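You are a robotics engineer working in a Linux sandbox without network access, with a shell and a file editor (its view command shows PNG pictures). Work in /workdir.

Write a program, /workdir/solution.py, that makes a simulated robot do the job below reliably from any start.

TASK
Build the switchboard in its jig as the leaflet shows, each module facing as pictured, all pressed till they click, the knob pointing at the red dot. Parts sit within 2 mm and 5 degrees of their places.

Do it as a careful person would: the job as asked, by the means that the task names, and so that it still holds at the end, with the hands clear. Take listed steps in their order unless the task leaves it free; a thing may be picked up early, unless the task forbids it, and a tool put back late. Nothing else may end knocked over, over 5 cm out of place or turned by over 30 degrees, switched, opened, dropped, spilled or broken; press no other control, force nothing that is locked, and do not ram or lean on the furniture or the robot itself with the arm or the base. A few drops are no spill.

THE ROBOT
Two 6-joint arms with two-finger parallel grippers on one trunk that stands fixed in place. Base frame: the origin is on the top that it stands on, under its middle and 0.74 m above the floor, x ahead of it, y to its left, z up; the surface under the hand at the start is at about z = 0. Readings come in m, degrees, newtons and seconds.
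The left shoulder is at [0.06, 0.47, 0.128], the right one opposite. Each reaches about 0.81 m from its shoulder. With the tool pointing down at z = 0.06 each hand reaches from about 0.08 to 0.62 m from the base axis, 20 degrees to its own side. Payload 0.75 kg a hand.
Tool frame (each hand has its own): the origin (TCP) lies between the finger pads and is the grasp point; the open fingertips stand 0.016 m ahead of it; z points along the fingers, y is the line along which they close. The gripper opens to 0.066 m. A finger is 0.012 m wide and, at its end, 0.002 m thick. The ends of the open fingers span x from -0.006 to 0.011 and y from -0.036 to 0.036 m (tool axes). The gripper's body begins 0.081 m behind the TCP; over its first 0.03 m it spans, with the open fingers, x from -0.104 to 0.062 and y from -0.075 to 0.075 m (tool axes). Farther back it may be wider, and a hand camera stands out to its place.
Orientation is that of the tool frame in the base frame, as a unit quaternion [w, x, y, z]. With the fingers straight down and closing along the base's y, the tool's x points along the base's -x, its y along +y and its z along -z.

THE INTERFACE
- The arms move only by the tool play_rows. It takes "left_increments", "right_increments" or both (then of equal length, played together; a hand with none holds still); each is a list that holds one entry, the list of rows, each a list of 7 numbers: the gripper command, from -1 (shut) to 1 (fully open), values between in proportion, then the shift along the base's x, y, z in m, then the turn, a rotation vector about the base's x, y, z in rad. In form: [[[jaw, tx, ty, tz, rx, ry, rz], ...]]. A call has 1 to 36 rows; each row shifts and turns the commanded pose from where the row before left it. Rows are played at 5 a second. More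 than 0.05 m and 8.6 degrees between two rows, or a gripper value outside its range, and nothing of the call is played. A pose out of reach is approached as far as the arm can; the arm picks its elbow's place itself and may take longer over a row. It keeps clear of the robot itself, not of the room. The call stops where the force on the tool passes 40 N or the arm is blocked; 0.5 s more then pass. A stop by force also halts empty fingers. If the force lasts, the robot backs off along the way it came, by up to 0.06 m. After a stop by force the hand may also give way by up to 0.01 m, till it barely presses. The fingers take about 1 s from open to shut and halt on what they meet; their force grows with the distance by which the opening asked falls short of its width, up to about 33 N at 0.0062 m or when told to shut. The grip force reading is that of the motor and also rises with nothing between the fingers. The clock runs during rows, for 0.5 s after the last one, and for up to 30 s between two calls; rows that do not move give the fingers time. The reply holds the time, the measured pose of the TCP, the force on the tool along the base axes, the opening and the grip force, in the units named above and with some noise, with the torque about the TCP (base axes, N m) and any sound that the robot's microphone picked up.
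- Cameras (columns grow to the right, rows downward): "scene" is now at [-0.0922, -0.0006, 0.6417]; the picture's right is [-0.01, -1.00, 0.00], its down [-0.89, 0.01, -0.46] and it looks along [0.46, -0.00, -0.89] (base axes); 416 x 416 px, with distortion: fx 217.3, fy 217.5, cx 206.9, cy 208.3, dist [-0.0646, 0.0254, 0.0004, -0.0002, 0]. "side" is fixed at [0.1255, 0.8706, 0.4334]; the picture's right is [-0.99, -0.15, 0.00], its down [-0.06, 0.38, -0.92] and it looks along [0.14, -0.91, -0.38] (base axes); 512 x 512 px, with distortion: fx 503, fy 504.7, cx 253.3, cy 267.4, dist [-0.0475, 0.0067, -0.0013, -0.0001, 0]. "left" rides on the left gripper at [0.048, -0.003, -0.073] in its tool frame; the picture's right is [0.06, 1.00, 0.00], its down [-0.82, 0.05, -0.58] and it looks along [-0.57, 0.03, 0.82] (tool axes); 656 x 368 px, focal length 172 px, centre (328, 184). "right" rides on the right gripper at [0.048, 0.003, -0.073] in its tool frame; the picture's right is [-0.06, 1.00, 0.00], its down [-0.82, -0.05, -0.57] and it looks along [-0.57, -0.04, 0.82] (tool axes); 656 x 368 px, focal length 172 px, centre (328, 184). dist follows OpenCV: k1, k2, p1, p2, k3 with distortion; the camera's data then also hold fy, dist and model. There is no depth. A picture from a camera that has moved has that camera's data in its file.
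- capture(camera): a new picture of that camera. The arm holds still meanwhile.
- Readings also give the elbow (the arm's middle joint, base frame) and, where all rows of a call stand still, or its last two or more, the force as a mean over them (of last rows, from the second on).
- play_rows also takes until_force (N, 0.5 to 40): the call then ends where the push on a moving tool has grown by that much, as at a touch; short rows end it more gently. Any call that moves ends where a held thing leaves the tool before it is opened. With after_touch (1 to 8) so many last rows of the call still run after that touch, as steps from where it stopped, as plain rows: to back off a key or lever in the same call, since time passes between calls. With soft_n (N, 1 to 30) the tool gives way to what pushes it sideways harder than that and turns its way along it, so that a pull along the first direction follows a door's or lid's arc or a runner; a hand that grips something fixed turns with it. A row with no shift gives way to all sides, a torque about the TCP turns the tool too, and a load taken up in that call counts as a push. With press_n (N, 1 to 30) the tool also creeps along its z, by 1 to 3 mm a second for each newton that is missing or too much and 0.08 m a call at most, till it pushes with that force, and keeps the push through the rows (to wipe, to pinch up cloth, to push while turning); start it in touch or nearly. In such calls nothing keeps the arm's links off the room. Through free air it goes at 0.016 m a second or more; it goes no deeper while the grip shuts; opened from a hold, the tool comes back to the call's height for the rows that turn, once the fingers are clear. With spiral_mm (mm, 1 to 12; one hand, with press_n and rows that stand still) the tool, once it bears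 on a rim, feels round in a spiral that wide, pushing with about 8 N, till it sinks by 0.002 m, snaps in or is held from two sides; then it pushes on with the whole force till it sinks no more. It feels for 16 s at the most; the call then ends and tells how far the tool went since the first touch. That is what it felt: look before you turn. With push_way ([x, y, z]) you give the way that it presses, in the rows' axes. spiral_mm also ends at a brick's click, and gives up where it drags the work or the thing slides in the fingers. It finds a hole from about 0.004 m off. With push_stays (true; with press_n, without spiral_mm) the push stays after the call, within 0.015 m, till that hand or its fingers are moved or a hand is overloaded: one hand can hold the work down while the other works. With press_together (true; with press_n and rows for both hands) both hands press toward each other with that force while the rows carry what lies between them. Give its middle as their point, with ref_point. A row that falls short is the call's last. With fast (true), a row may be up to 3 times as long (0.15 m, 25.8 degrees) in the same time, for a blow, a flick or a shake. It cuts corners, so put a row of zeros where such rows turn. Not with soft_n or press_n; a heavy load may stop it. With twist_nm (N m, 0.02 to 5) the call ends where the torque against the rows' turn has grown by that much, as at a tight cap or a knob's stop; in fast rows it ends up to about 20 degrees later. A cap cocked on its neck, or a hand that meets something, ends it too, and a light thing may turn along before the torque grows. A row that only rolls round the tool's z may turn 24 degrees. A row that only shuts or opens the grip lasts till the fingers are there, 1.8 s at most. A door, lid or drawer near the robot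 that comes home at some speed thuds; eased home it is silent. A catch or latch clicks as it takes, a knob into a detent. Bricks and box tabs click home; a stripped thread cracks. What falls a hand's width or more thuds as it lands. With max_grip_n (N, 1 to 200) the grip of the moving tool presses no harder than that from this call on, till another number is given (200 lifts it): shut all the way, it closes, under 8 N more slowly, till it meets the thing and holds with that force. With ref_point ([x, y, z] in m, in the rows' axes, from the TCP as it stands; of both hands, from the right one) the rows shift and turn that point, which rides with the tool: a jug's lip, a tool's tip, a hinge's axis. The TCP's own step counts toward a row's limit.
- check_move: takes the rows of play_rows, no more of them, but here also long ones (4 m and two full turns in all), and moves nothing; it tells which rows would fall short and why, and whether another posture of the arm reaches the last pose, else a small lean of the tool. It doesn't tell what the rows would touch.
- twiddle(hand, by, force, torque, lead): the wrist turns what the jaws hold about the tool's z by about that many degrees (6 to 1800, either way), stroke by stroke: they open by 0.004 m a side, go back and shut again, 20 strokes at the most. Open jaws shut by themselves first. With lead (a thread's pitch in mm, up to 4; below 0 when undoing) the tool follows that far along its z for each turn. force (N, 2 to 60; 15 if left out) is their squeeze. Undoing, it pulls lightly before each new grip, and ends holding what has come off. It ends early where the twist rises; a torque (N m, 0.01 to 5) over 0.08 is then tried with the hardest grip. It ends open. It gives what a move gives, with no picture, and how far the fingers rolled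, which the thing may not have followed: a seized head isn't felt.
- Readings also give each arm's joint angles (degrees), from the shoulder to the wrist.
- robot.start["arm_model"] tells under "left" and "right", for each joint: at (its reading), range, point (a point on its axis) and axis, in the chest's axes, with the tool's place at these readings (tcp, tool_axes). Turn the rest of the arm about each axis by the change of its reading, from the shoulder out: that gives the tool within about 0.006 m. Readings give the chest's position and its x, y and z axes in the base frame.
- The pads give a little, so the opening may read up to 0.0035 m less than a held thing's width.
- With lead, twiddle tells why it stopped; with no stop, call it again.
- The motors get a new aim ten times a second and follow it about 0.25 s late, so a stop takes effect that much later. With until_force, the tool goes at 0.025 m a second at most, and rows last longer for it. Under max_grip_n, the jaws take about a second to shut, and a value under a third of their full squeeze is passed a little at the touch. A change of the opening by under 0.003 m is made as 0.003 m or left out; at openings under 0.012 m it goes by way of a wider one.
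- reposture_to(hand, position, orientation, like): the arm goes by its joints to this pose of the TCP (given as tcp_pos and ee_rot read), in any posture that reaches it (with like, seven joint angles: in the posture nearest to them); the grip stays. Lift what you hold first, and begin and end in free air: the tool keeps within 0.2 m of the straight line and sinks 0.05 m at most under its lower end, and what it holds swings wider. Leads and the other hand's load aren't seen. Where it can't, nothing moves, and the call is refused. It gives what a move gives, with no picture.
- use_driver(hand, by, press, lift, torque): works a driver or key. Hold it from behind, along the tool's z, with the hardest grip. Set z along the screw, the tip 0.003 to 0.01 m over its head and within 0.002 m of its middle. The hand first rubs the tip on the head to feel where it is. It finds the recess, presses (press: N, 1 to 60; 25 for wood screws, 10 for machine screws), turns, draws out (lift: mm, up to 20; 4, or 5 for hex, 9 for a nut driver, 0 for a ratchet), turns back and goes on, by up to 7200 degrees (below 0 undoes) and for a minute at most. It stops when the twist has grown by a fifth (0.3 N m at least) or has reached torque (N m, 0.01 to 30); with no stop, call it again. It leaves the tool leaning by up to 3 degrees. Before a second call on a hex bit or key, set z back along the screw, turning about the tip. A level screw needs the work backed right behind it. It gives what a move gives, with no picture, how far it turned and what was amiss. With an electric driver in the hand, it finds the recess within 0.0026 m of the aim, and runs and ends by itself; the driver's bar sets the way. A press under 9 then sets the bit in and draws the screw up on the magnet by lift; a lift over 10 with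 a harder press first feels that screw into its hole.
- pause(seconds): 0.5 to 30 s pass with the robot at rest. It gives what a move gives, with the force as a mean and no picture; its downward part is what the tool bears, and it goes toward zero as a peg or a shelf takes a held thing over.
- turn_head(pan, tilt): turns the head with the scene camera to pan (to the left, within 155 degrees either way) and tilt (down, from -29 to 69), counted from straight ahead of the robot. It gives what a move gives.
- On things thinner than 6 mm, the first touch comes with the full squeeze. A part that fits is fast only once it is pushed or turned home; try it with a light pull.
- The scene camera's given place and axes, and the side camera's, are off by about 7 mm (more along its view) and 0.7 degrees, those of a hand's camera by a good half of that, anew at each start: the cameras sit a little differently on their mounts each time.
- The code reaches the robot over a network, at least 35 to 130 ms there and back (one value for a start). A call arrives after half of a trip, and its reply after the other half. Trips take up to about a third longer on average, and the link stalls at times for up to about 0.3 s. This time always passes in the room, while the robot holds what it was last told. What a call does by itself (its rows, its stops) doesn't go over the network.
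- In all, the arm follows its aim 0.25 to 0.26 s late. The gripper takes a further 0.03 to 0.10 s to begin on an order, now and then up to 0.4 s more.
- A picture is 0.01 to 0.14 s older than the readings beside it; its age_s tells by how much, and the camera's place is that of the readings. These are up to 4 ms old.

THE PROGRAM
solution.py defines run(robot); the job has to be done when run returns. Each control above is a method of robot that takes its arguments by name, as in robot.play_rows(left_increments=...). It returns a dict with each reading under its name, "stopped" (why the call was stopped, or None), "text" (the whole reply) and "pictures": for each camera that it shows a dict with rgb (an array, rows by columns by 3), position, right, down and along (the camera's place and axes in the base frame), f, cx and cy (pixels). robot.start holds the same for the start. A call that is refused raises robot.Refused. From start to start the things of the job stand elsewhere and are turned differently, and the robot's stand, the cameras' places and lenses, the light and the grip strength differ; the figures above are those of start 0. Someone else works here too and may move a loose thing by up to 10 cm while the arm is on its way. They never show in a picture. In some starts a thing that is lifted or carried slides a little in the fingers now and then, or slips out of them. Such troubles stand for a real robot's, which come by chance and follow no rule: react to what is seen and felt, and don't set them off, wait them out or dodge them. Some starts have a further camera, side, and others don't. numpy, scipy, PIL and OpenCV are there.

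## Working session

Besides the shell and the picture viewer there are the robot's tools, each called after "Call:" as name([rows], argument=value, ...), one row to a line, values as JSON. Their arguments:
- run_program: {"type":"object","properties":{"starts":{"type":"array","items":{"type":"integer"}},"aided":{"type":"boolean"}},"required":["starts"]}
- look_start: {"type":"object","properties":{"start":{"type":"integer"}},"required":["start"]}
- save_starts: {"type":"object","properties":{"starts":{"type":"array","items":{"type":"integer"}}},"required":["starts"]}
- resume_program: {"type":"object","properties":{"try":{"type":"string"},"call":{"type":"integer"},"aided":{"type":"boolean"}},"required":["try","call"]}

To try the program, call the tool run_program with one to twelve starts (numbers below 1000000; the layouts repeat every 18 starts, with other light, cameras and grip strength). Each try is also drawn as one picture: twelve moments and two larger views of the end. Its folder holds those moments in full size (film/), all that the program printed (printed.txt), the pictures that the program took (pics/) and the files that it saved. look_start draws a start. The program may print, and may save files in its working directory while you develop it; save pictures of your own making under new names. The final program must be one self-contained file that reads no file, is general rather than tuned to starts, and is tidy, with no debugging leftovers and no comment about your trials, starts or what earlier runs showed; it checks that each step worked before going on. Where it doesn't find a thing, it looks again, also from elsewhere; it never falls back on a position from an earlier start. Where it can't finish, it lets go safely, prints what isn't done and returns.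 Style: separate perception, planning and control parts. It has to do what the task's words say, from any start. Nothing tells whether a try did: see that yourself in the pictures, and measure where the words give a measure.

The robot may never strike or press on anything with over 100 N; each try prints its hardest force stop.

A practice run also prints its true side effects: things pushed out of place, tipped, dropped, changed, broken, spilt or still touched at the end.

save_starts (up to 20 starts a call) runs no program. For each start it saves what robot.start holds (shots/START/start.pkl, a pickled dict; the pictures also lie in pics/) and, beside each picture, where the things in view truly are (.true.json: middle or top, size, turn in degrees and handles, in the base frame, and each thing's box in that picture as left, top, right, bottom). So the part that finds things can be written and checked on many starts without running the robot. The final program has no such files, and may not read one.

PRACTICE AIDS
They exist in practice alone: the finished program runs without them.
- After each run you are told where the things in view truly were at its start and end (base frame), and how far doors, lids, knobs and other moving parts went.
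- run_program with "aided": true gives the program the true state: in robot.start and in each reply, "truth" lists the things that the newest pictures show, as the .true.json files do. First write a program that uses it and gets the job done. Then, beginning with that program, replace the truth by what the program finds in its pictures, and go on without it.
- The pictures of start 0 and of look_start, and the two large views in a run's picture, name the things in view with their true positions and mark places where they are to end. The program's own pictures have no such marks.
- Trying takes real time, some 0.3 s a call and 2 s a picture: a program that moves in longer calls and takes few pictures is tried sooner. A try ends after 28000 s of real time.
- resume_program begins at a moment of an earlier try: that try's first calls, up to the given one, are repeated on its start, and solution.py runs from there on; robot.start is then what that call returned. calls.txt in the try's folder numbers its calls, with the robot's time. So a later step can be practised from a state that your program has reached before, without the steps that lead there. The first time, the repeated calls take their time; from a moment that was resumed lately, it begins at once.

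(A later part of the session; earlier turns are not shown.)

```bash
cd /workdir && wc -l src/* && cat src/a_head.py src/h_arm.py
```

```text
    87 src/a_head.py
   145 src/b_shape.py
   112 src/c_parts.py
   216 src/d_vision.py
   230 src/e_search.py
    64 src/e_track.py
   109 src/f_chain.py
   431 src/g1_planning.py
    83 src/g2_bench.py
   146 src/h_arm.py
   463 src/i_job.py
  2086 total
"""Builds the switchboard in its jig with two soft arms and their hand cameras."""
from contextlib import suppress
from copy import copy
from functools import cache, cached_property
from itertools import product

import cv2
import numpy as np
from scipy.spatial.transform import Rotation

MM = 1e-3
DEG = np.pi / 180
X, Y, Z = np.eye(3)


# ======================================================================================
# Geometry: poses are 4 x 4 matrices, lengths metres, angles radians
# ======================================================================================

def turn(vector):
    """The rotation matrix of a rotation vector."""
    return Rotation.from_rotvec(vector).as_matrix()


def turn_vector(matrix):
    """The rotation vector of a rotation matrix."""
    return Rotation.from_matrix(matrix).as_rotvec()


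def pose(position=(0, 0, 0), rotation=np.eye(3)):
    """A pose, or an array of poses from arrays of positions and rotations."""
    position = np.asarray(position, float)
    result = np.zeros(np.broadcast_shapes(position.shape[:-1], rotation.shape[:-2]) + (4, 4))
    result[..., :3, :3], result[..., :3, 3], result[..., 3, 3] = rotation, position, 1
    return result


def flat_pose(x, y, z, yaw):
    return pose((x, y, z), turn(Z * yaw))


def inverse(frame):
    return pose(-frame[:3, :3].T @ frame[:3, 3], frame[:3, :3].T)


def carry(frame, points):
    return np.asarray(points) @ frame[:3, :3].T + frame[:3, 3]


def difference(target, source):
    """The shift and turn, along the base axes, that take source to target."""
    rotation = target[..., :3, :3] @ np.swapaxes(source[..., :3, :3], -1, -2)
    return np.concatenate([target[..., :3, 3] - source[..., :3, 3], turn_vector(rotation)], axis=-1)


def moved(frame, step):
    """The frame after a shift and a turn about its own origin, both along the base axes."""
    return pose(frame[..., :3, 3] + step[..., :3], turn(step[..., 3:]) @ frame[..., :3, :3])


def shifted(frame, shift):
    return pose(frame[..., :3, 3] + shift, frame[..., :3, :3])


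def straight_path(start, end, stride, swing=6 * DEG):
    """Poses from just after start to end, at most a stride and a swing apart."""
    step = difference(end, start)
    count = int(np.ceil(max(length(step[:3]) / stride, length(step[3:]) / swing, 1)))
    return moved(start, np.outer(np.arange(1, count + 1) / count, step))


def yaw_of(frame):
    """The heading of a thing, taken from its y axis, which is level in every resting pose."""
    return np.arctan2(-frame[0, 1], frame[1, 1])


def wrap(angle, period=2 * np.pi):
    return (angle + period / 2) % period - period / 2


def unit(vectors):
    vectors = np.asarray(vectors, float)
    return vectors / np.maximum(np.linalg.norm(vectors, axis=-1, keepdims=True), 1e-12)


def length(vector):
    return float(np.linalg.norm(vector))
# ======================================================================================
# Control: moving an arm whose joints are soft and have friction
# ======================================================================================

MOST_ROWS, LONGEST_ROW, WIDEST_ROW = 36, 48 * MM, 8.4 * DEG


class Mishap(Exception):
    """Something went otherwise than planned; the step can be tried again."""


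class Unfinished(Exception):
    """The job cannot go on."""


class Arm:
    """Aims each motor beyond its goal by the joint's sag and play, and corrects by the readings."""

    SAG = np.array([0, -1.75, -0.62, -0.35, -0.25, 0]) * DEG
    PLAY = np.array([0.13, 0.62, 0.30, 0.15, 0.17, 0.15]) * DEG
    PLAY_UNDER_LOAD = np.array([0, 0.68, 0, 0, 0, 0]) * DEG
    GIVE_PER_TORQUE = np.array([0.25, 0.25, 0.2, 0.5, 0.45, 2.5]) * DEG

    def __init__(self, robot, side):
        self.robot, self.side = robot, side
        self.chain = Chain(robot.start, side)
        self.model = ArmModel(self.chain)
        self.jaw, self.parked = FULL_OPENING, False
        self.clicks, self.pops = 0, 0
        self.part, self.grasp, self.barred = None, None, []
        self._read(robot.start)
        drawn = robot.start["arm_model"][side]
        axes = Rotation.from_matrix(np.transpose(drawn["tool_axes"])).as_matrix()
        self.stated_mount = inverse(pose(robot.start[side + "_tcp_pos"], axes)) @ View(robot.start["pictures"][side]).frame
        self.mount = self.stated_mount
        self.slack, self.bias = np.zeros(6), np.zeros(6)
        self.aim = self.joints + self._lead(self.joints, self.slack)

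    @property
    def tool(self):
        """The true pose of the tool."""
        return self.model.tool(self.joints)

    @property
    def has_hold(self):
        """Whether the fingers are still kept apart by the part that they took."""
        return self.part is not None and self.opening > self.grasp.width - 7 * MM

    def prisms(self):
        """The arm as it stands, for the other arm to avoid."""
        upper, fore, _ = self.chain.links(self.joints)
        elbow = self.chain.shoulder + upper
        return [beam(self.chain.shoulder, elbow, 75), beam(elbow, elbow + fore, 75),
                box((-104, 66), span(160), (-240, FINGER_TIP), "finger", frame=self.tool)]

    def _read(self, reply):
        w, x, y, z = reply[self.side + "_ee_rot"]
        self.joints = self.chain.solve(pose(reply[self.side + "_tcp_pos"], Rotation.from_quat([x, y, z, w]).as_matrix()))
        self.opening, self.clock = reply[self.side + "_grip_width"], reply["clock"]
        self.force = np.array(reply.get(self.side + "_mean force", reply[self.side + "_force"]))

    def _play(self, joints):
        return self.PLAY + self.PLAY_UNDER_LOAD * np.abs(self.chain.loads(joints))

    def _lead(self, joints, slack):
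        """How far the motors must aim beyond the joints, with the slack (-1 to 1) taken up."""
        return self.SAG * self.chain.loads(joints) + slack * self._play(joints) + self.bias

    def _feel_slack(self):
        self.slack = np.clip((self.aim - self.joints - self._lead(self.joints, 0)) / self._play(self.joints), -1, 1)

    def _send(self, aims, rest, **options):
        """Plays the rows that take the motors through these aims. If they fail, their goal is barred."""
        frames = [self.chain.forward(self.aim)]
        for frame in self.chain.forward(np.reshape(aims, (-1, 6))):
            frames.extend(straight_path(frames[-1], frame, LONGEST_ROW, WIDEST_ROW))
        frames = np.array(frames + frames[-1:] * rest)
        jaw = 2 * self.jaw / FULL_OPENING - 1
        rows = [[jaw, *step] for step in difference(frames[1:], frames[:-1]).tolist()]
        for first in range(0, len(rows), MOST_ROWS):
            reply = self.robot.play_rows(**{self.side + "_increments": [rows[first:first + MOST_ROWS]]}, **options)
            self._read(reply)
            heard = str(reply.get("heard"))
            self.clicks += max(heard.count("snap"), heard.count("click"))
            self.pops += heard.count("pop")
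            if reply["stopped"] or "out of reach" in reply["text"]:
                self.aim = self.joints + self._lead(self.joints, 0)
                self._feel_slack()
                self.barred.append(self.chain.solve(frames[-1]))
                raise Mishap(f"the {self.side} arm " + ("was stopped" if reply["stopped"] else "fell short"))
        self.aim = self.chain.solve(frames[-1])

    def follow_joints(self, path, rest=0, free=True, **options):
        """Takes the joints along a path, a row for each entry; free says that nothing is in the way."""
        aims, previous, slack = [], self.joints, self.slack
        for joints in path:
            step = joints - previous
            slack = slack + np.minimum(np.abs(step) / (0.4 * self.PLAY), 1) * (np.sign(step) - slack)
            aims.append(joints + self._lead(joints, slack))
            previous = joints
        self._send(aims, rest, **options)
        if free:
            self.slack = slack
            self.bias = self.bias + self.aim - self.joints - self._lead(self.joints, slack)
        else:
            self._feel_slack()

    def follow(self, path, **options):
        """Takes the tool through some poses, slowly enough that no joint is set swinging."""
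        corners, rows = np.vstack([self.joints, self.model.joints(np.array(path))]), []
        for start, end in zip(corners, corners[1:]):
            rows.extend(np.linspace(start, end, int(np.abs(end - start).max() / (6.1 * DEG)) + 2)[1:])
        self.follow_joints(rows, **options)

    def go(self, target, stride=25 * MM, **options):
        self.follow(straight_path(self.tool, target, stride), **options)

    def nudge(self, target):
        """Takes the fingertips a short way by shoulder and wrist, since the other joints' play leads them astray."""
        moving, matched = [1, 3, 4, 5], [0, 1, 2, 5]
        wanted = difference(target @ PINCH, self.tool @ PINCH)[matched]
        joints = self.joints.copy()
        joints[moving] += np.linalg.solve(self.chain.tip_slopes(joints)[moving][:, matched].T, wanted)
        self.follow_joints([joints], free=False)

    def bear(self, target, forces):
        """Aims beyond a pose, joint by joint, so that the fingertips bear down with these forces in turn."""
        joints = self.model.joints(target)
        levers = -self.chain.tip_slopes(joints)[:, 2]
        self.follow_joints(joints + np.outer(forces, levers * self.GIVE_PER_TORQUE), free=False)

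    def set_jaw(self, opening, rest=1, **options):
        self.jaw = float(np.clip(opening, 0, FULL_OPENING))
        self._send([], rest, **options)
        self._feel_slack()

    def capture(self):
        return self.robot.capture(camera=self.side)["pictures"][self.side]

    def view(self, picture):
        view = View(picture, self.tool @ self.mount)
        hide_fingers(view, self.tool, self.opening)
        return view

    def look(self):
        return self.view(self.capture())
```

```bash
cd /workdir && cat src/g1_planning.py
```

```text
# ======================================================================================
# Planning: the room to move in
# ======================================================================================

EASY_REACH, LEAST_STEADY_ELBOW, AMPLE_ROOM = 0.585, 50 * DEG, 40 * MM
DOWN = np.diag([-1.0, 1.0, -1.0])


def hand_balls(opening):
    """Balls (x, y, z, radius) in the tool frame round the fingers, and round the rest of the hand."""
    half = opening / 2 / MM
    finger = [(0.5, 1, 14, 3), (6.5, 1, 14, 3), (-1, 3, 8, 5), (6.5, 3, 8, 5), (-3, 5.5, 0, 7), (7, 5.5, 0, 7),
              (-5, 9, -12, 10), (7, 9, -12, 10), (0, 12, -26, 18)]
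    fingers = [(x, side * (half + y), z, radius) for x, y, z, radius in finger for side in (1, -1)]
    body = [(0, side * (half + 18), -50, 25) for side in (1, -1)] + [(0, y, -92, 30) for y in (-55, -20, 20, 55)]
    body += [(46, 0, -84, 26), (-50, 0, -102, 28), (-85, 0, -102, 30), (0, 0, -140, 48), (0, 0, -195, 48)]
    return np.array(fingers) * MM, np.array(body) * MM


def part_balls(shape, frame):
    """Balls that fill a part's box closely enough that no other part fits between them."""
    axes = [np.linspace(-half, half, 2 + int(half / (15 * MM))) for half in shape.half]
    points = np.stack(np.meshgrid(*axes), axis=-1).reshape(-1, 3) + shape.centre
    return np.c_[carry(frame, points), np.full(len(points), 6 * MM)]


def place_balls(frames, balls):
    return balls[:, :3] @ np.swapaxes(frames[:, :3, :3], 1, 2) + frames[:, None, :3, 3]


def gap(centres, radii, prisms):
    """For each row of balls, its least distance from the prisms, up to ample room."""
    gaps = np.full(centres.shape[:2], AMPLE_ROOM)
    radii = np.broadcast_to(radii, gaps.shape)
    for prism in prisms:
        low, high = prism.corners.min(0) - AMPLE_ROOM, prism.corners.max(0) + AMPLE_ROOM
        near = centres[..., 2] - radii < high[2]
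        for axis in (0, 1):
            near &= (centres[..., axis] - radii < high[axis]) & (centres[..., axis] + radii > low[axis])
        gaps[near] = np.minimum(gaps[near], prism.distance(centres[near]) - radii[near])
    return gaps.min(axis=1)


def strain(margins):
    """The cost of coming near the ends of the joints' ranges; infinite beyond them."""
    ease = np.array([3, 8, 8, 8, 8, 8]) * DEG
    return np.where(margins.min(axis=-1) > 0, np.exp(-np.abs(margins) / ease).sum(axis=-1), np.inf)


def unsteadiness(joints):
    """The cost of doing fine work with a nearly straight elbow."""
    return np.exp((LEAST_STEADY_ELBOW - joints[..., 2]) / (8 * DEG))


def row_path(model, corners):
    """Joints, a row apart, through some corners: rounded, and gentle at both ends."""
    fine = np.vstack([np.linspace(a, b, 12, endpoint=False) for a, b in zip(corners, corners[1:])] + [corners[-1]])
    tools = model.tool(fine)
    steps = difference(tools[1:], tools[:-1])
    rows = np.maximum(np.linalg.norm(steps[:, :3], axis=1) / (38 * MM), np.linalg.norm(steps[:, 3:], axis=1) / (7.5 * DEG))
    clock = np.r_[0, np.cumsum(rows)]
    ticks = np.linspace(0, clock[-1], int(clock[-1]) + 2)
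    path = np.stack([np.interp(ticks, clock, joint) for joint in fine.T], axis=1)
    path = np.vstack([path[:1], path, path[-1:], path[-1:]])
    return (path[:-2] + path[1:-1] + path[2:]) / 3


class Room:
    """The room that an arm has among prisms; only its fingers and load may come near the touchable ones."""

    def __init__(self, arm, prisms, touchable=()):
        self.arm, self.prisms, self.touchable = arm, list(prisms), list(touchable)

    def raised(self, tools, rise):
        """Tool poses lifted by so much, and drawn in where they would leave the arm's reach."""
        chain = self.arm.chain
        tools = shifted(tools, np.multiply.outer(rise, Z))
        wrist = tools[..., :3, 3] - chain.hand * tools[..., :3, 2] - chain.shoulder
        level = wrist * (1, 1, 0)
        excess = np.linalg.norm(level, axis=-1) - np.sqrt(np.maximum(EASY_REACH ** 2 - wrist[..., 2] ** 2, 0))
        return shifted(tools, -np.clip(excess, 0, rise)[..., None] * unit(level))

    def clearance(self, joints, opening, load=None):
        """For an array of joints, how far the hand, its load and the forearm stay from everything."""
        chain, tools = self.arm.chain, self.arm.model.tool(joints)
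        fingers, body = hand_balls(opening)
        fingers = fingers if load is None else np.vstack([fingers, load])
        upper, fore, _ = chain.links(joints)
        forearm = chain.shoulder + upper[:, None] + np.linspace(0.2, 0.8, 4)[:, None] * fore[:, None]
        hand = place_balls(tools, body)
        share = np.clip(np.einsum("nbi,ni->nb", hand - chain.shoulder, upper) / chain.upper ** 2, 0, 1)
        from_upper_arm = np.linalg.norm(hand - chain.shoulder - share[..., None] * upper[:, None], axis=2) - 35 * MM
        return np.min([gap(place_balls(tools, fingers), fingers[:, 3], self.prisms),
                       gap(hand, body[:, 3], self.prisms + self.touchable), gap(forearm, 45 * MM, self.prisms),
                       (np.minimum(hand[..., 2], from_upper_arm) - body[:, 3]).min(axis=1)], axis=0)

    def cost(self, tools, opening, margin=0.0):
        """How awkward and how cramped each of an array of tool poses is; infinite if impossible."""
        joints = self.arm.model.joints(tools)
        cost = strain(self.arm.chain.margins(joints))
        for barred in self.arm.barred:
            cost += 3 * np.exp(-np.sum(((joints - barred) / (12 * DEG)) ** 2, axis=-1))
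        possible = np.isfinite(cost)
        if possible.any():
            room = self.clearance(joints[possible], opening) - margin
            cost[possible] += np.where(room > 0, 2 * np.exp(-np.abs(room) / (7 * MM)), np.inf)
        return cost

    def route(self, goal, opening, load=None):
        """The joints, row by row, of a short and clear way to a tool pose; None if there is none."""
        chain, model, ends = self.arm.chain, self.arm.model, np.array([self.arm.tool, goal])
        first, last = self.arm.joints, model.joints(goal)
        least_room = min(2 * MM, self.clearance(np.array([first, last]), opening, load).min() - 2 * MM)
        best, best_cost = None, np.inf
        for height in (0.0, 0.085, 0.12, 0.16, 0.22, 0.3):
            lifted = self.raised(ends, np.maximum(height - ends[:, 2, 3], 0))
            high = model.joints(lifted)
            middle = model.tool(high.mean(axis=0))
            inward = lifted[:, :3, 3].mean(axis=0) - middle[:3, 3]
            outward = unit((middle[:3, 3] - chain.shoulder) * (1, 1, 0))
            for detour in (0 * inward, inward, inward - 0.08 * outward, 0.08 * outward):
                corners = np.array([first, high[0], model.joints(shifted(middle, detour)), high[1], last])
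                corners[1:-1] = np.clip(corners[1:-1], chain.lowest, chain.highest)
                path = row_path(model, corners)
                between = np.vstack([path, (path[1:] + path[:-1]) / 2])
                tools = model.tool(between)
                low = np.vstack([hand_balls(opening)[0]] + ([] if load is None else [load]))
                over_table = (place_balls(tools, low)[..., 2] - low[:, 3]).min(axis=1)
                room = np.minimum(self.clearance(between, opening, load), over_table)
                cost = len(path) + 12 * np.sum(np.exp(-np.minimum(room, AMPLE_ROOM) / (7 * MM)))
                if room.min() > least_room and cost < best_cost:
                    best, best_cost = path, cost
            if best is not None and best_cost < 1.3 * len(best):
                break
        return best


def look_pose(rooms, place):
    """The arm and tool pose from which a place on the table is best seen; None if it cannot be."""
    best, best_cost = None, np.inf
    for room in rooms:
        arm = room.arm
        sideways = np.cross(unit((place - arm.chain.shoulder) * (1, 1, 0)), Z)
        tools, extra = [], []
        for distance in (0.07, 0.1, 0.14):
            for lean in (0, -15, 15, 30):
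                rotations = turn(sideways * lean * DEG) @ spin(2, np.arange(0, 360, 30) * DEG) @ DOWN
                tools.extend(pose(place, rotations) @ pose((-0.025, 0, -distance)))
                extra.extend([12 * distance + abs(lean) / 50] * len(rotations))
        tools = np.array(tools)
        travel = np.abs(arm.model.joints(tools) - arm.joints).max(axis=1)
        cost = room.cost(tools, FULL_OPENING, 5 * MM) + extra + 0.15 * travel + 0.4 * arm.parked
        if cost.min() < best_cost:
            best, best_cost = (arm, tools[cost.argmin()]), cost.min()
    return best


def calibration_poses(room, jig):
    """Tool poses, as unlike each other as may be, from which an arm's camera sees the jig."""
    heading = spin(2, np.arctan2(*(jig[:3, 3] - room.arm.chain.shoulder)[1::-1]))
    poses = []
    for out, aside, height, yaw, roll, pitch in (
            (-0.05, 0, 0.15, 0, 0, 0), (-0.08, 0, 0.13, 0, 0, -25), (-0.06, 0.04, 0.13, 0, -25, 0),
            (-0.03, 0.03, 0.11, 80, 0, 0), (-0.06, -0.04, 0.13, -30, 25, 0), (-0.04, -0.03, 0.12, -80, 0, 0),
            (-0.01, 0, 0.10, -150, 0, -10)):
        rotation = heading @ turn(np.array([roll, pitch, 0]) * DEG) @ spin(2, yaw * DEG) @ DOWN
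        options = np.array([pose(jig[:3, 3] + heading @ (out - back, aside, height + up), rotation)
                            for back, up in ((0, 0), (0.03, 0), (0.06, 0), (0.03, 0.04), (0.1, 0.02))])
        poses.extend(options[room.cost(options, FULL_OPENING, 20 * MM) < 1.5][:1])
    return poses


# ======================================================================================
# Planning: how to hold each part, and the moves that take it to its seat
# ======================================================================================

STANDOFF, LIFT, CARRYING_HEIGHT = 60 * MM, 40 * MM, 85 * MM
REGRASP_COST = 1.2
SEAT_TURNS = {"pilot": (0, np.pi), "plate": (0, np.pi)}


class Grasp:
    """A tool pose in a part's frame, and the turns of the part in its seat for which it will do."""

    def __init__(self, tool, width, opening, seat_turns):
        self.tool, self.width, self.opening, self.seat_turns = tool, width, opening, seat_turns

    def as_taken(self, tool):
        """This grasp when made with the tool at another pose: the fingers square and centre the part."""
        pinch = self.tool @ PINCH
        slip = difference(inverse(pinch) @ tool @ PINCH, np.eye(4)) * (1, 0, 1, 0, 1, 0)
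        return Grasp(pinch @ moved(np.eye(4), slip) @ inverse(PINCH), self.width, self.opening, self.seat_turns)


def pinches(point, closing, leans, width, opening, seat_turns=()):
    """Grasps with the fingertips by a point (mm), closing along y as turned by closing, leaning about that line."""
    grasps = []
    for lean in leans:
        for flip in (0, np.pi):
            rotation = closing @ spin(1, lean * DEG) @ spin(2, flip) @ DOWN
            tool = pose(np.multiply(point, MM) + 1.5 * MM * rotation[:, 2], rotation) @ inverse(PINCH)
            grasps.append(Grasp(tool, width * MM, opening * MM, seat_turns if abs(lean) <= 15 else ()))
    return grasps


@cache
def grasps_for(kind):
    along_x, along_y, along_z = spin(2, np.pi / 2), np.eye(3), spin(0, np.pi / 2)
    slight = (0, 15, -15)
    steep = tuple(side * lean for lean in (31, 38, 46, 53, 60, 88, 128, 140) for side in (1, -1)) + (180,)
    slanted = (0, 20, -20, 35, -35, 50, -50)
    if kind == "grid":
        end, rail = (GRID_SIZE[0] - 8 * PITCH + DIVIDER) / 2, (GRID_SIZE[1] - SLOT_DEPTH) / 2
        return (pinches((-PITCH / 2, 0, 4.5), along_x, slight + slanted[3:], PITCH + DIVIDER, 44, (0,))
                + [grasp for x in span(GRID_SIZE[0] - end) for grasp in pinches((x, 0, 4.5), along_x, slanted, end, 30)]
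                + [grasp for y in span(GRID_SIZE[1] - rail) for grasp in pinches((PITCH, y, 4.5), along_y, slanted, rail, 36)])
    if kind == "plate":
        end, rail = np.subtract(PLATE_SIZE[:2], PLATE_WINDOW) / 2
        return ([grasp for x, seat_turn in ((8, 0), (-8, np.pi)) for y in span(PLATE_SIZE[1] - rail)
                 for grasp in pinches((x, y, 6.8), along_y, slight + slanted[3:], rail, 40, (seat_turn,))]
                + [grasp for x in span(PLATE_SIZE[0] - end) for grasp in pinches((x, 0, 4.5), along_x, slanted, end, 36)])
    if kind == "knob":
        return ([grasp for yaw in np.arange(0, 180, 30) * DEG
                 for grasp in pinches((0, 0, 7.0), spin(2, yaw), slight + slanted[3:], KNOB_WIDTH, 45, (0,))]
                + pinches((0, 0, KNOB_HEIGHT / 2), along_y, steep, KNOB_WIDTH, 45))
    width, seat_turns = NARROW if kind in NARROW_KINDS else WIDE, SEAT_TURNS.get(kind, (0,))
    grasps = (pinches((0, 0, 24.5), along_y, slight, MODULE_LENGTH, 58, seat_turns)
              + pinches((0, 0, 22.5), along_y, steep, MODULE_LENGTH, 58)
              + pinches((0, 0, 22.5), along_x, slight + steep, width, width + 13))
    endways = [side * 90 + lean for side in (1, -1) for lean in slanted]
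    return grasps + (pinches((0, 0, 16.2), along_z, endways, 32.4, 48) if width == NARROW else [])


def grasp_as_held(kind, tool):
    """The grasp for a tool pose seen in a part's frame; it will not do for seating if far from all planned ones."""
    grasps = grasps_for(kind)
    slips = [difference(tool @ PINCH, grasp.tool @ PINCH) / np.repeat([5 * MM, 16 * DEG], 3) for grasp in grasps]
    nearest = int(np.argmin(np.linalg.norm(slips, axis=1)))
    planned = grasps[nearest]
    return Grasp(tool, planned.width, planned.opening, planned.seat_turns if length(slips[nearest]) < 1.2 else ())


class MovePlanner:
    """Finds the cheapest chain of moves from where a part is to its seat, by way of free places."""

    def __init__(self, bench, part, seat):
        self.bench, self.part, self.seat = bench, part, seat
        self.rooms = [bench.room(arm, part) for arm in bench.arms]
        self.choices = [(room, grasp) for room in self.rooms for grasp in grasps_for(part.kind)]

    def first_grasp(self):
        """The arm and the grasp to pick the part up with, or None."""
        rooms = {room: self.bench.room(room.arm, self.part, at_board=self.bench.on_board(self.part)) for room in self.rooms}
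        picking = np.array([self._handling(rooms[room], grasp, self.part.frame[None])[0] for room, grasp in self.choices])
        for choice, _ in self._search(picking):
            return choice[0].arm, choice[1]
        return None

    def destination(self, arm, grasp):
        """Where an arm should take the part that it holds so: the seat, a resting pose, or None."""
        self.choices.append((self.bench.room(arm, self.part), grasp))
        picking = np.r_[np.full(len(self.choices) - 1, np.inf), 0]
        found = [target for _, target in self._search(picking)]
        self.choices.pop()
        return found[0] if found else None

    def resting_pose(self, arm, grasp):
        """Any pose in which an arm can put down the part that it holds so, or None."""
        frames, detours = self._stops(RESTS, 60)
        cost = self._handling(self.bench.room(arm, self.part), grasp, frames) + detours
        return frames[cost.argmin()] if np.isfinite(cost).any() else None

    def _search(self, picking):
        """The best first choice and its target, in a list that is empty if there is none."""
        seating, seats = zip(*(self._seating(room.arm, grasp) for room, grasp in self.choices))
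        best, best_cost = [], np.inf
        stages = (((), 0, REGRASP_COST + 0.3), (("upright",), 45, 2 * REGRASP_COST + 1.0),
                  (("upright", "left side", "right side"), 70, np.inf))
        for rests, count, good_enough in stages:
            to_go, targets = np.array(seating), list(seats)
            if rests:
                frames, detours = self._stops(rests if self.part.shape.radius < 0.05 else rests[:1], count)
                useful = np.isfinite(np.minimum(picking, seating)) | (len(rests) > 1)
                handling = np.array([self._handling(*choice, frames) if wanted else np.full(len(frames), np.inf)
                                     for choice, wanted in zip(self.choices, useful)])
                for _ in range(3 if len(frames) else 0):
                    by_stop = handling + detours + REGRASP_COST + (handling + to_go[:, None]).min(axis=0)
                    for index in np.flatnonzero(by_stop.min(axis=1) < to_go):
                        to_go[index], targets[index] = by_stop[index].min(), frames[by_stop[index].argmin()]
            index = np.argmin(picking + to_go)
            if picking[index] + to_go[index] < best_cost:
                best, best_cost = [(self.choices[index], targets[index])], picking[index] + to_go[index]
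            if best_cost < good_enough:
                break
        return best

    def _stops(self, rests, count):
        """Resting poses at the free places that are least out of the way, and the cost of each detour."""
        places, prisms = self.bench.places, self.rooms[0].prisms
        free = gap(places[:, None] + 0.02 * Z, min(self.part.shape.half[:2]) + 30 * MM, prisms) > 0
        detours = (np.linalg.norm(places - self.seat[:3, 3], axis=1)
                   + 0.5 * np.linalg.norm(places - self.part.frame[:3, 3], axis=1))
        yaws = np.arange(0, 360, 30) * DEG
        chosen = np.flatnonzero(free)[np.argsort(detours[free])[:count]]
        frames = np.array([resting(self.part.kind, rest, places[index], yaws) for index in chosen for rest in rests])
        frames, balls = frames.reshape(-1, 4, 4), part_balls(self.part.shape, np.eye(4))
        clear = gap(place_balls(frames, balls), balls[:, 3], prisms) > 15 * MM
        return frames[clear], np.repeat(detours[chosen], len(rests) * len(yaws))[clear]

    @staticmethod
    def _handling(room, grasp, frames):
        """The cost of picking up or putting down a part at each of these poses."""
        tools = frames @ grasp.tool
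        cost = np.where(tools[:, 2, 2] < -np.cos(62 * DEG), 0.25 * (1 + tools[:, 2, 2]), np.inf)
        for share, poses in ((0.6, tools), (0.2, tools @ pose(-STANDOFF * Z)), (0.2, room.raised(tools, LIFT))):
            possible = np.isfinite(cost)
            if possible.any():
                cost[possible] += share * room.cost(poses[possible], grasp.opening)
        return cost

    def _seating(self, arm, grasp):
        """The cost of seating the part with a grasp, and the part's pose in its seat."""
        options = [(np.inf, None)]
        for seat_turn in grasp.seat_turns:
            room, seat = self.bench.room(arm, self.part, at_board=True), self.seat @ flat_pose(0, 0, 0, seat_turn)
            tool = seat @ grasp.tool
            above = room.cost(room.raised(tool, CARRYING_HEIGHT - seat[2, 3])[None], grasp.opening)[0]
            if np.isfinite(above):
                entering = ENTRIES[self.part.kind].best_way(room, seat, grasp)[0]
                options.append((0.3 * above + 0.7 * entering + 2.3 * length(tool[:2, 2]), seat))
        return min(options, key=lambda option: option[0])


# ======================================================================================
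# Planning: the order of the job, and how each part is led into its seat
# ======================================================================================

GRID_TOP = RAIL_TOP + GRID_SIZE[2]
MODULE_SEAT = GRID_TOP - BODY_HEIGHT
STEPS = [("grid", 0.0, RAIL_TOP), ("pilot", -3.5 * PITCH, MODULE_SEAT), ("rocker", -2.5 * PITCH, MODULE_SEAT),
         ("rocker", -1.5 * PITCH, MODULE_SEAT), ("rocker", -0.5 * PITCH, MODULE_SEAT),
         ("regulator", PITCH, MODULE_SEAT), ("outlet", 3 * PITCH, MODULE_SEAT), ("plate", 0.0, GRID_TOP),
         ("knob", PITCH, MODULE_SEAT + MODULE_HEIGHT + 0.5)]


class Entry:
    """A way into a seat, one corner first: that corner dips in well clear, slides home and guides the rest.

    Each key gives, in mm, how far the corner is clear in x and in y and how deep under the rim it is,
    and what share of the rise the opposite edges still have in x and in y. The first keys lie in free air.
    """

    FREE_KEYS = 4

    def __init__(self, size, rim, least_depth, rise, keys, sides=(1, -1), is_window=False):
        self.size, self.rim, self.rise, self.is_window = np.array(size), rim, np.array(rise), is_window
        self.least_depth = least_depth
        steps = list(keys[:self.FREE_KEYS])
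        for key in keys[self.FREE_KEYS:]:
            change = np.abs(np.subtract(key, steps[-1])) * np.r_[1, 1, 0.7, rise]
            steps.extend(np.linspace(steps[-1], key, int(change.max() / 1.3) + 2)[1:])
        self.ways = {corner: np.array([self._pose(np.array(key), np.array(corner)) for key in steps])
                     for corner in product(sides, (1, -1))}

    def _pose(self, key, corner):
        slope = key[3:] * self.rise / self.size * corner
        rotation, low = turn([-slope[1], slope[0], 0]), np.r_[self.size / 2 * corner, 0]
        clear = key[:2] * corner * (1 if self.is_window else -1)
        return pose((low + np.r_[clear, self.rim - key[2]] - rotation @ low) * MM, rotation)

    def has_entered(self, frame):
        """Whether a part at this pose in its seat's frame is in line with the seat and under its rim."""
        offset = difference(frame, np.eye(4))
        return length(offset[:2]) < 3.5 * MM and length(offset[3:]) < 10 * DEG and offset[2] < (self.rim - self.least_depth) * MM

    def best_way(self, room, seat, grasp):
        """The cost of the least awkward way in, and the part's poses along it in its seat's frame.

        A part held to one side goes in with its other side first.
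        """
        ways = [way for (_, side), way in self.ways.items() if side * (grasp.tool @ PINCH)[1, 3] < 20 * MM]
        tools = seat @ np.array([[way[0], way[len(way) // 3 + 1], np.eye(4)] for way in ways]) @ grasp.tool
        cost = room.cost(tools.reshape(-1, 4, 4), grasp.opening).reshape(len(ways), -1).mean(axis=1)
        cost += unsteadiness(room.arm.model.joints(tools)).max(axis=1)
        return cost.min(), ways[cost.argmin()]


# Where a module slides, its tilt changes too, so that the wrist makes that move and not the stiff shoulder.
MODULE_KEYS = [(-1, 3.5, -29, 0.9, 1), (-1, 3.5, -18, 0.9, 1), (-1, 3.5, -11, 0.9, 1), (-1, 3.5, -5.5, 0.9, 1),
               (3.3, 3.5, -2.5, 1, 1), (3.3, 3.5, 2.8, 1, 1), (-3, -3, 3.3, 0.82, 0.75),
               (-3, -3, 7.5, 0.35, 0.35), (-1.5, -1.5, 9.5, 0, 0), (0, 0, 12, 0, 0)]
FRAME_KEYS = [(2, 2.5, -24, 1, 1), (2, 2.5, -14, 1, 1), (2, 2.5, -8, 1, 1), (2, 2.5, -3, 1, 1),
              (2, 2.5, 4, 1, 1), (-2.7, 2.5, 4, 0.4, 1), (-2.7, 2.5, 4.5, 0, 1),
              (-1, -2.7, 4.5, 0, 0.8), (-0.5, -1.5, 5.5, 0, 0), (0, 0, 6, 0, 0)]
KNOB_KEYS = [(0, 0, depth, 0, 0) for depth in (-22, -13, -9, -6, 5)]
ENTRIES = {
    "grid": Entry(GRID_SIZE[:2], STOP_TOP - RAIL_TOP, 2.0, (7, 8), FRAME_KEYS),
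    "plate": Entry(PLATE_WINDOW, MODULE_SEAT + MODULE_HEIGHT - GRID_TOP, 1.0, (7, 7), FRAME_KEYS, is_window=True),
    "knob": Entry((5.6, 5.6), SHAFT_TOP - MODULE_HEIGHT - 0.5, 2.3, (0, 0), KNOB_KEYS, is_window=True),
    **{kind: Entry((width - 2 * CAP_OVERHANG, BODY_LENGTH), GRID_TOP - MODULE_SEAT, 8.0, (rise, 5), MODULE_KEYS, sides)
       for kind, width, rise, sides in (("pilot", NARROW, 3.5, (1, -1)), ("rocker", NARROW, 3.5, (1,)),
                                        ("regulator", WIDE, 5, (1,)), ("outlet", WIDE, 5, (1,)))},
}

# The opening of the fingertips that press a part home, and the height at which they meet it, in mm.
# A rocker is pressed over its pivot, where it does not rock.
PRESSES = {"pilot": (4, 32.2), "rocker": (4, 32.4), "regulator": (31, MODULE_HEIGHT), "outlet": (4, MODULE_HEIGHT),
           "plate": (64, PLATE_SIZE[2]), "knob": (4, KNOB_HEIGHT)}


def lies_in(part, seat):
    """Whether a part that is not held has sunk into a seat with all its corners."""
    shifts = carry(inverse(seat) @ part.frame, part.shape.corners) - part.shape.corners
    return np.abs(shifts[:, :2]).max() < 4.5 * MM and shifts[:, 2].max() < 0.65 * ENTRIES[part.kind].rim * MM


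def press_pose(rooms, kind, seat):
    """The arm, its tool pose and its opening for pressing a part home; None if no arm can."""
    opening, height = np.multiply(PRESSES[kind], MM)
    leans = np.repeat([0, 15, -15], 2) * DEG
    rotations = spin(1, leans) @ spin(2, np.tile([0, np.pi], 3)) @ DOWN
    lowest_corners = pose(np.outer(np.sign(rotations[:, 2, 0].round(3)), 4.9 * MM * X))
    tools = seat @ pose(height * Z, rotations) @ lowest_corners @ inverse(PINCH)
    best, best_cost = None, np.inf
    for room in rooms:
        joints = room.arm.model.joints(tools)
        cost = (room.cost(tools, opening) + room.cost(room.raised(tools, LIFT), opening) + unsteadiness(joints)
                + 2.3 * np.abs(leans) + 0.15 * np.abs(joints - room.arm.joints).max(axis=1) + 0.4 * room.arm.parked)
        if cost.min() < best_cost:
            best, best_cost = (room.arm, tools[cost.argmin()], opening), cost.min()
    return best
```

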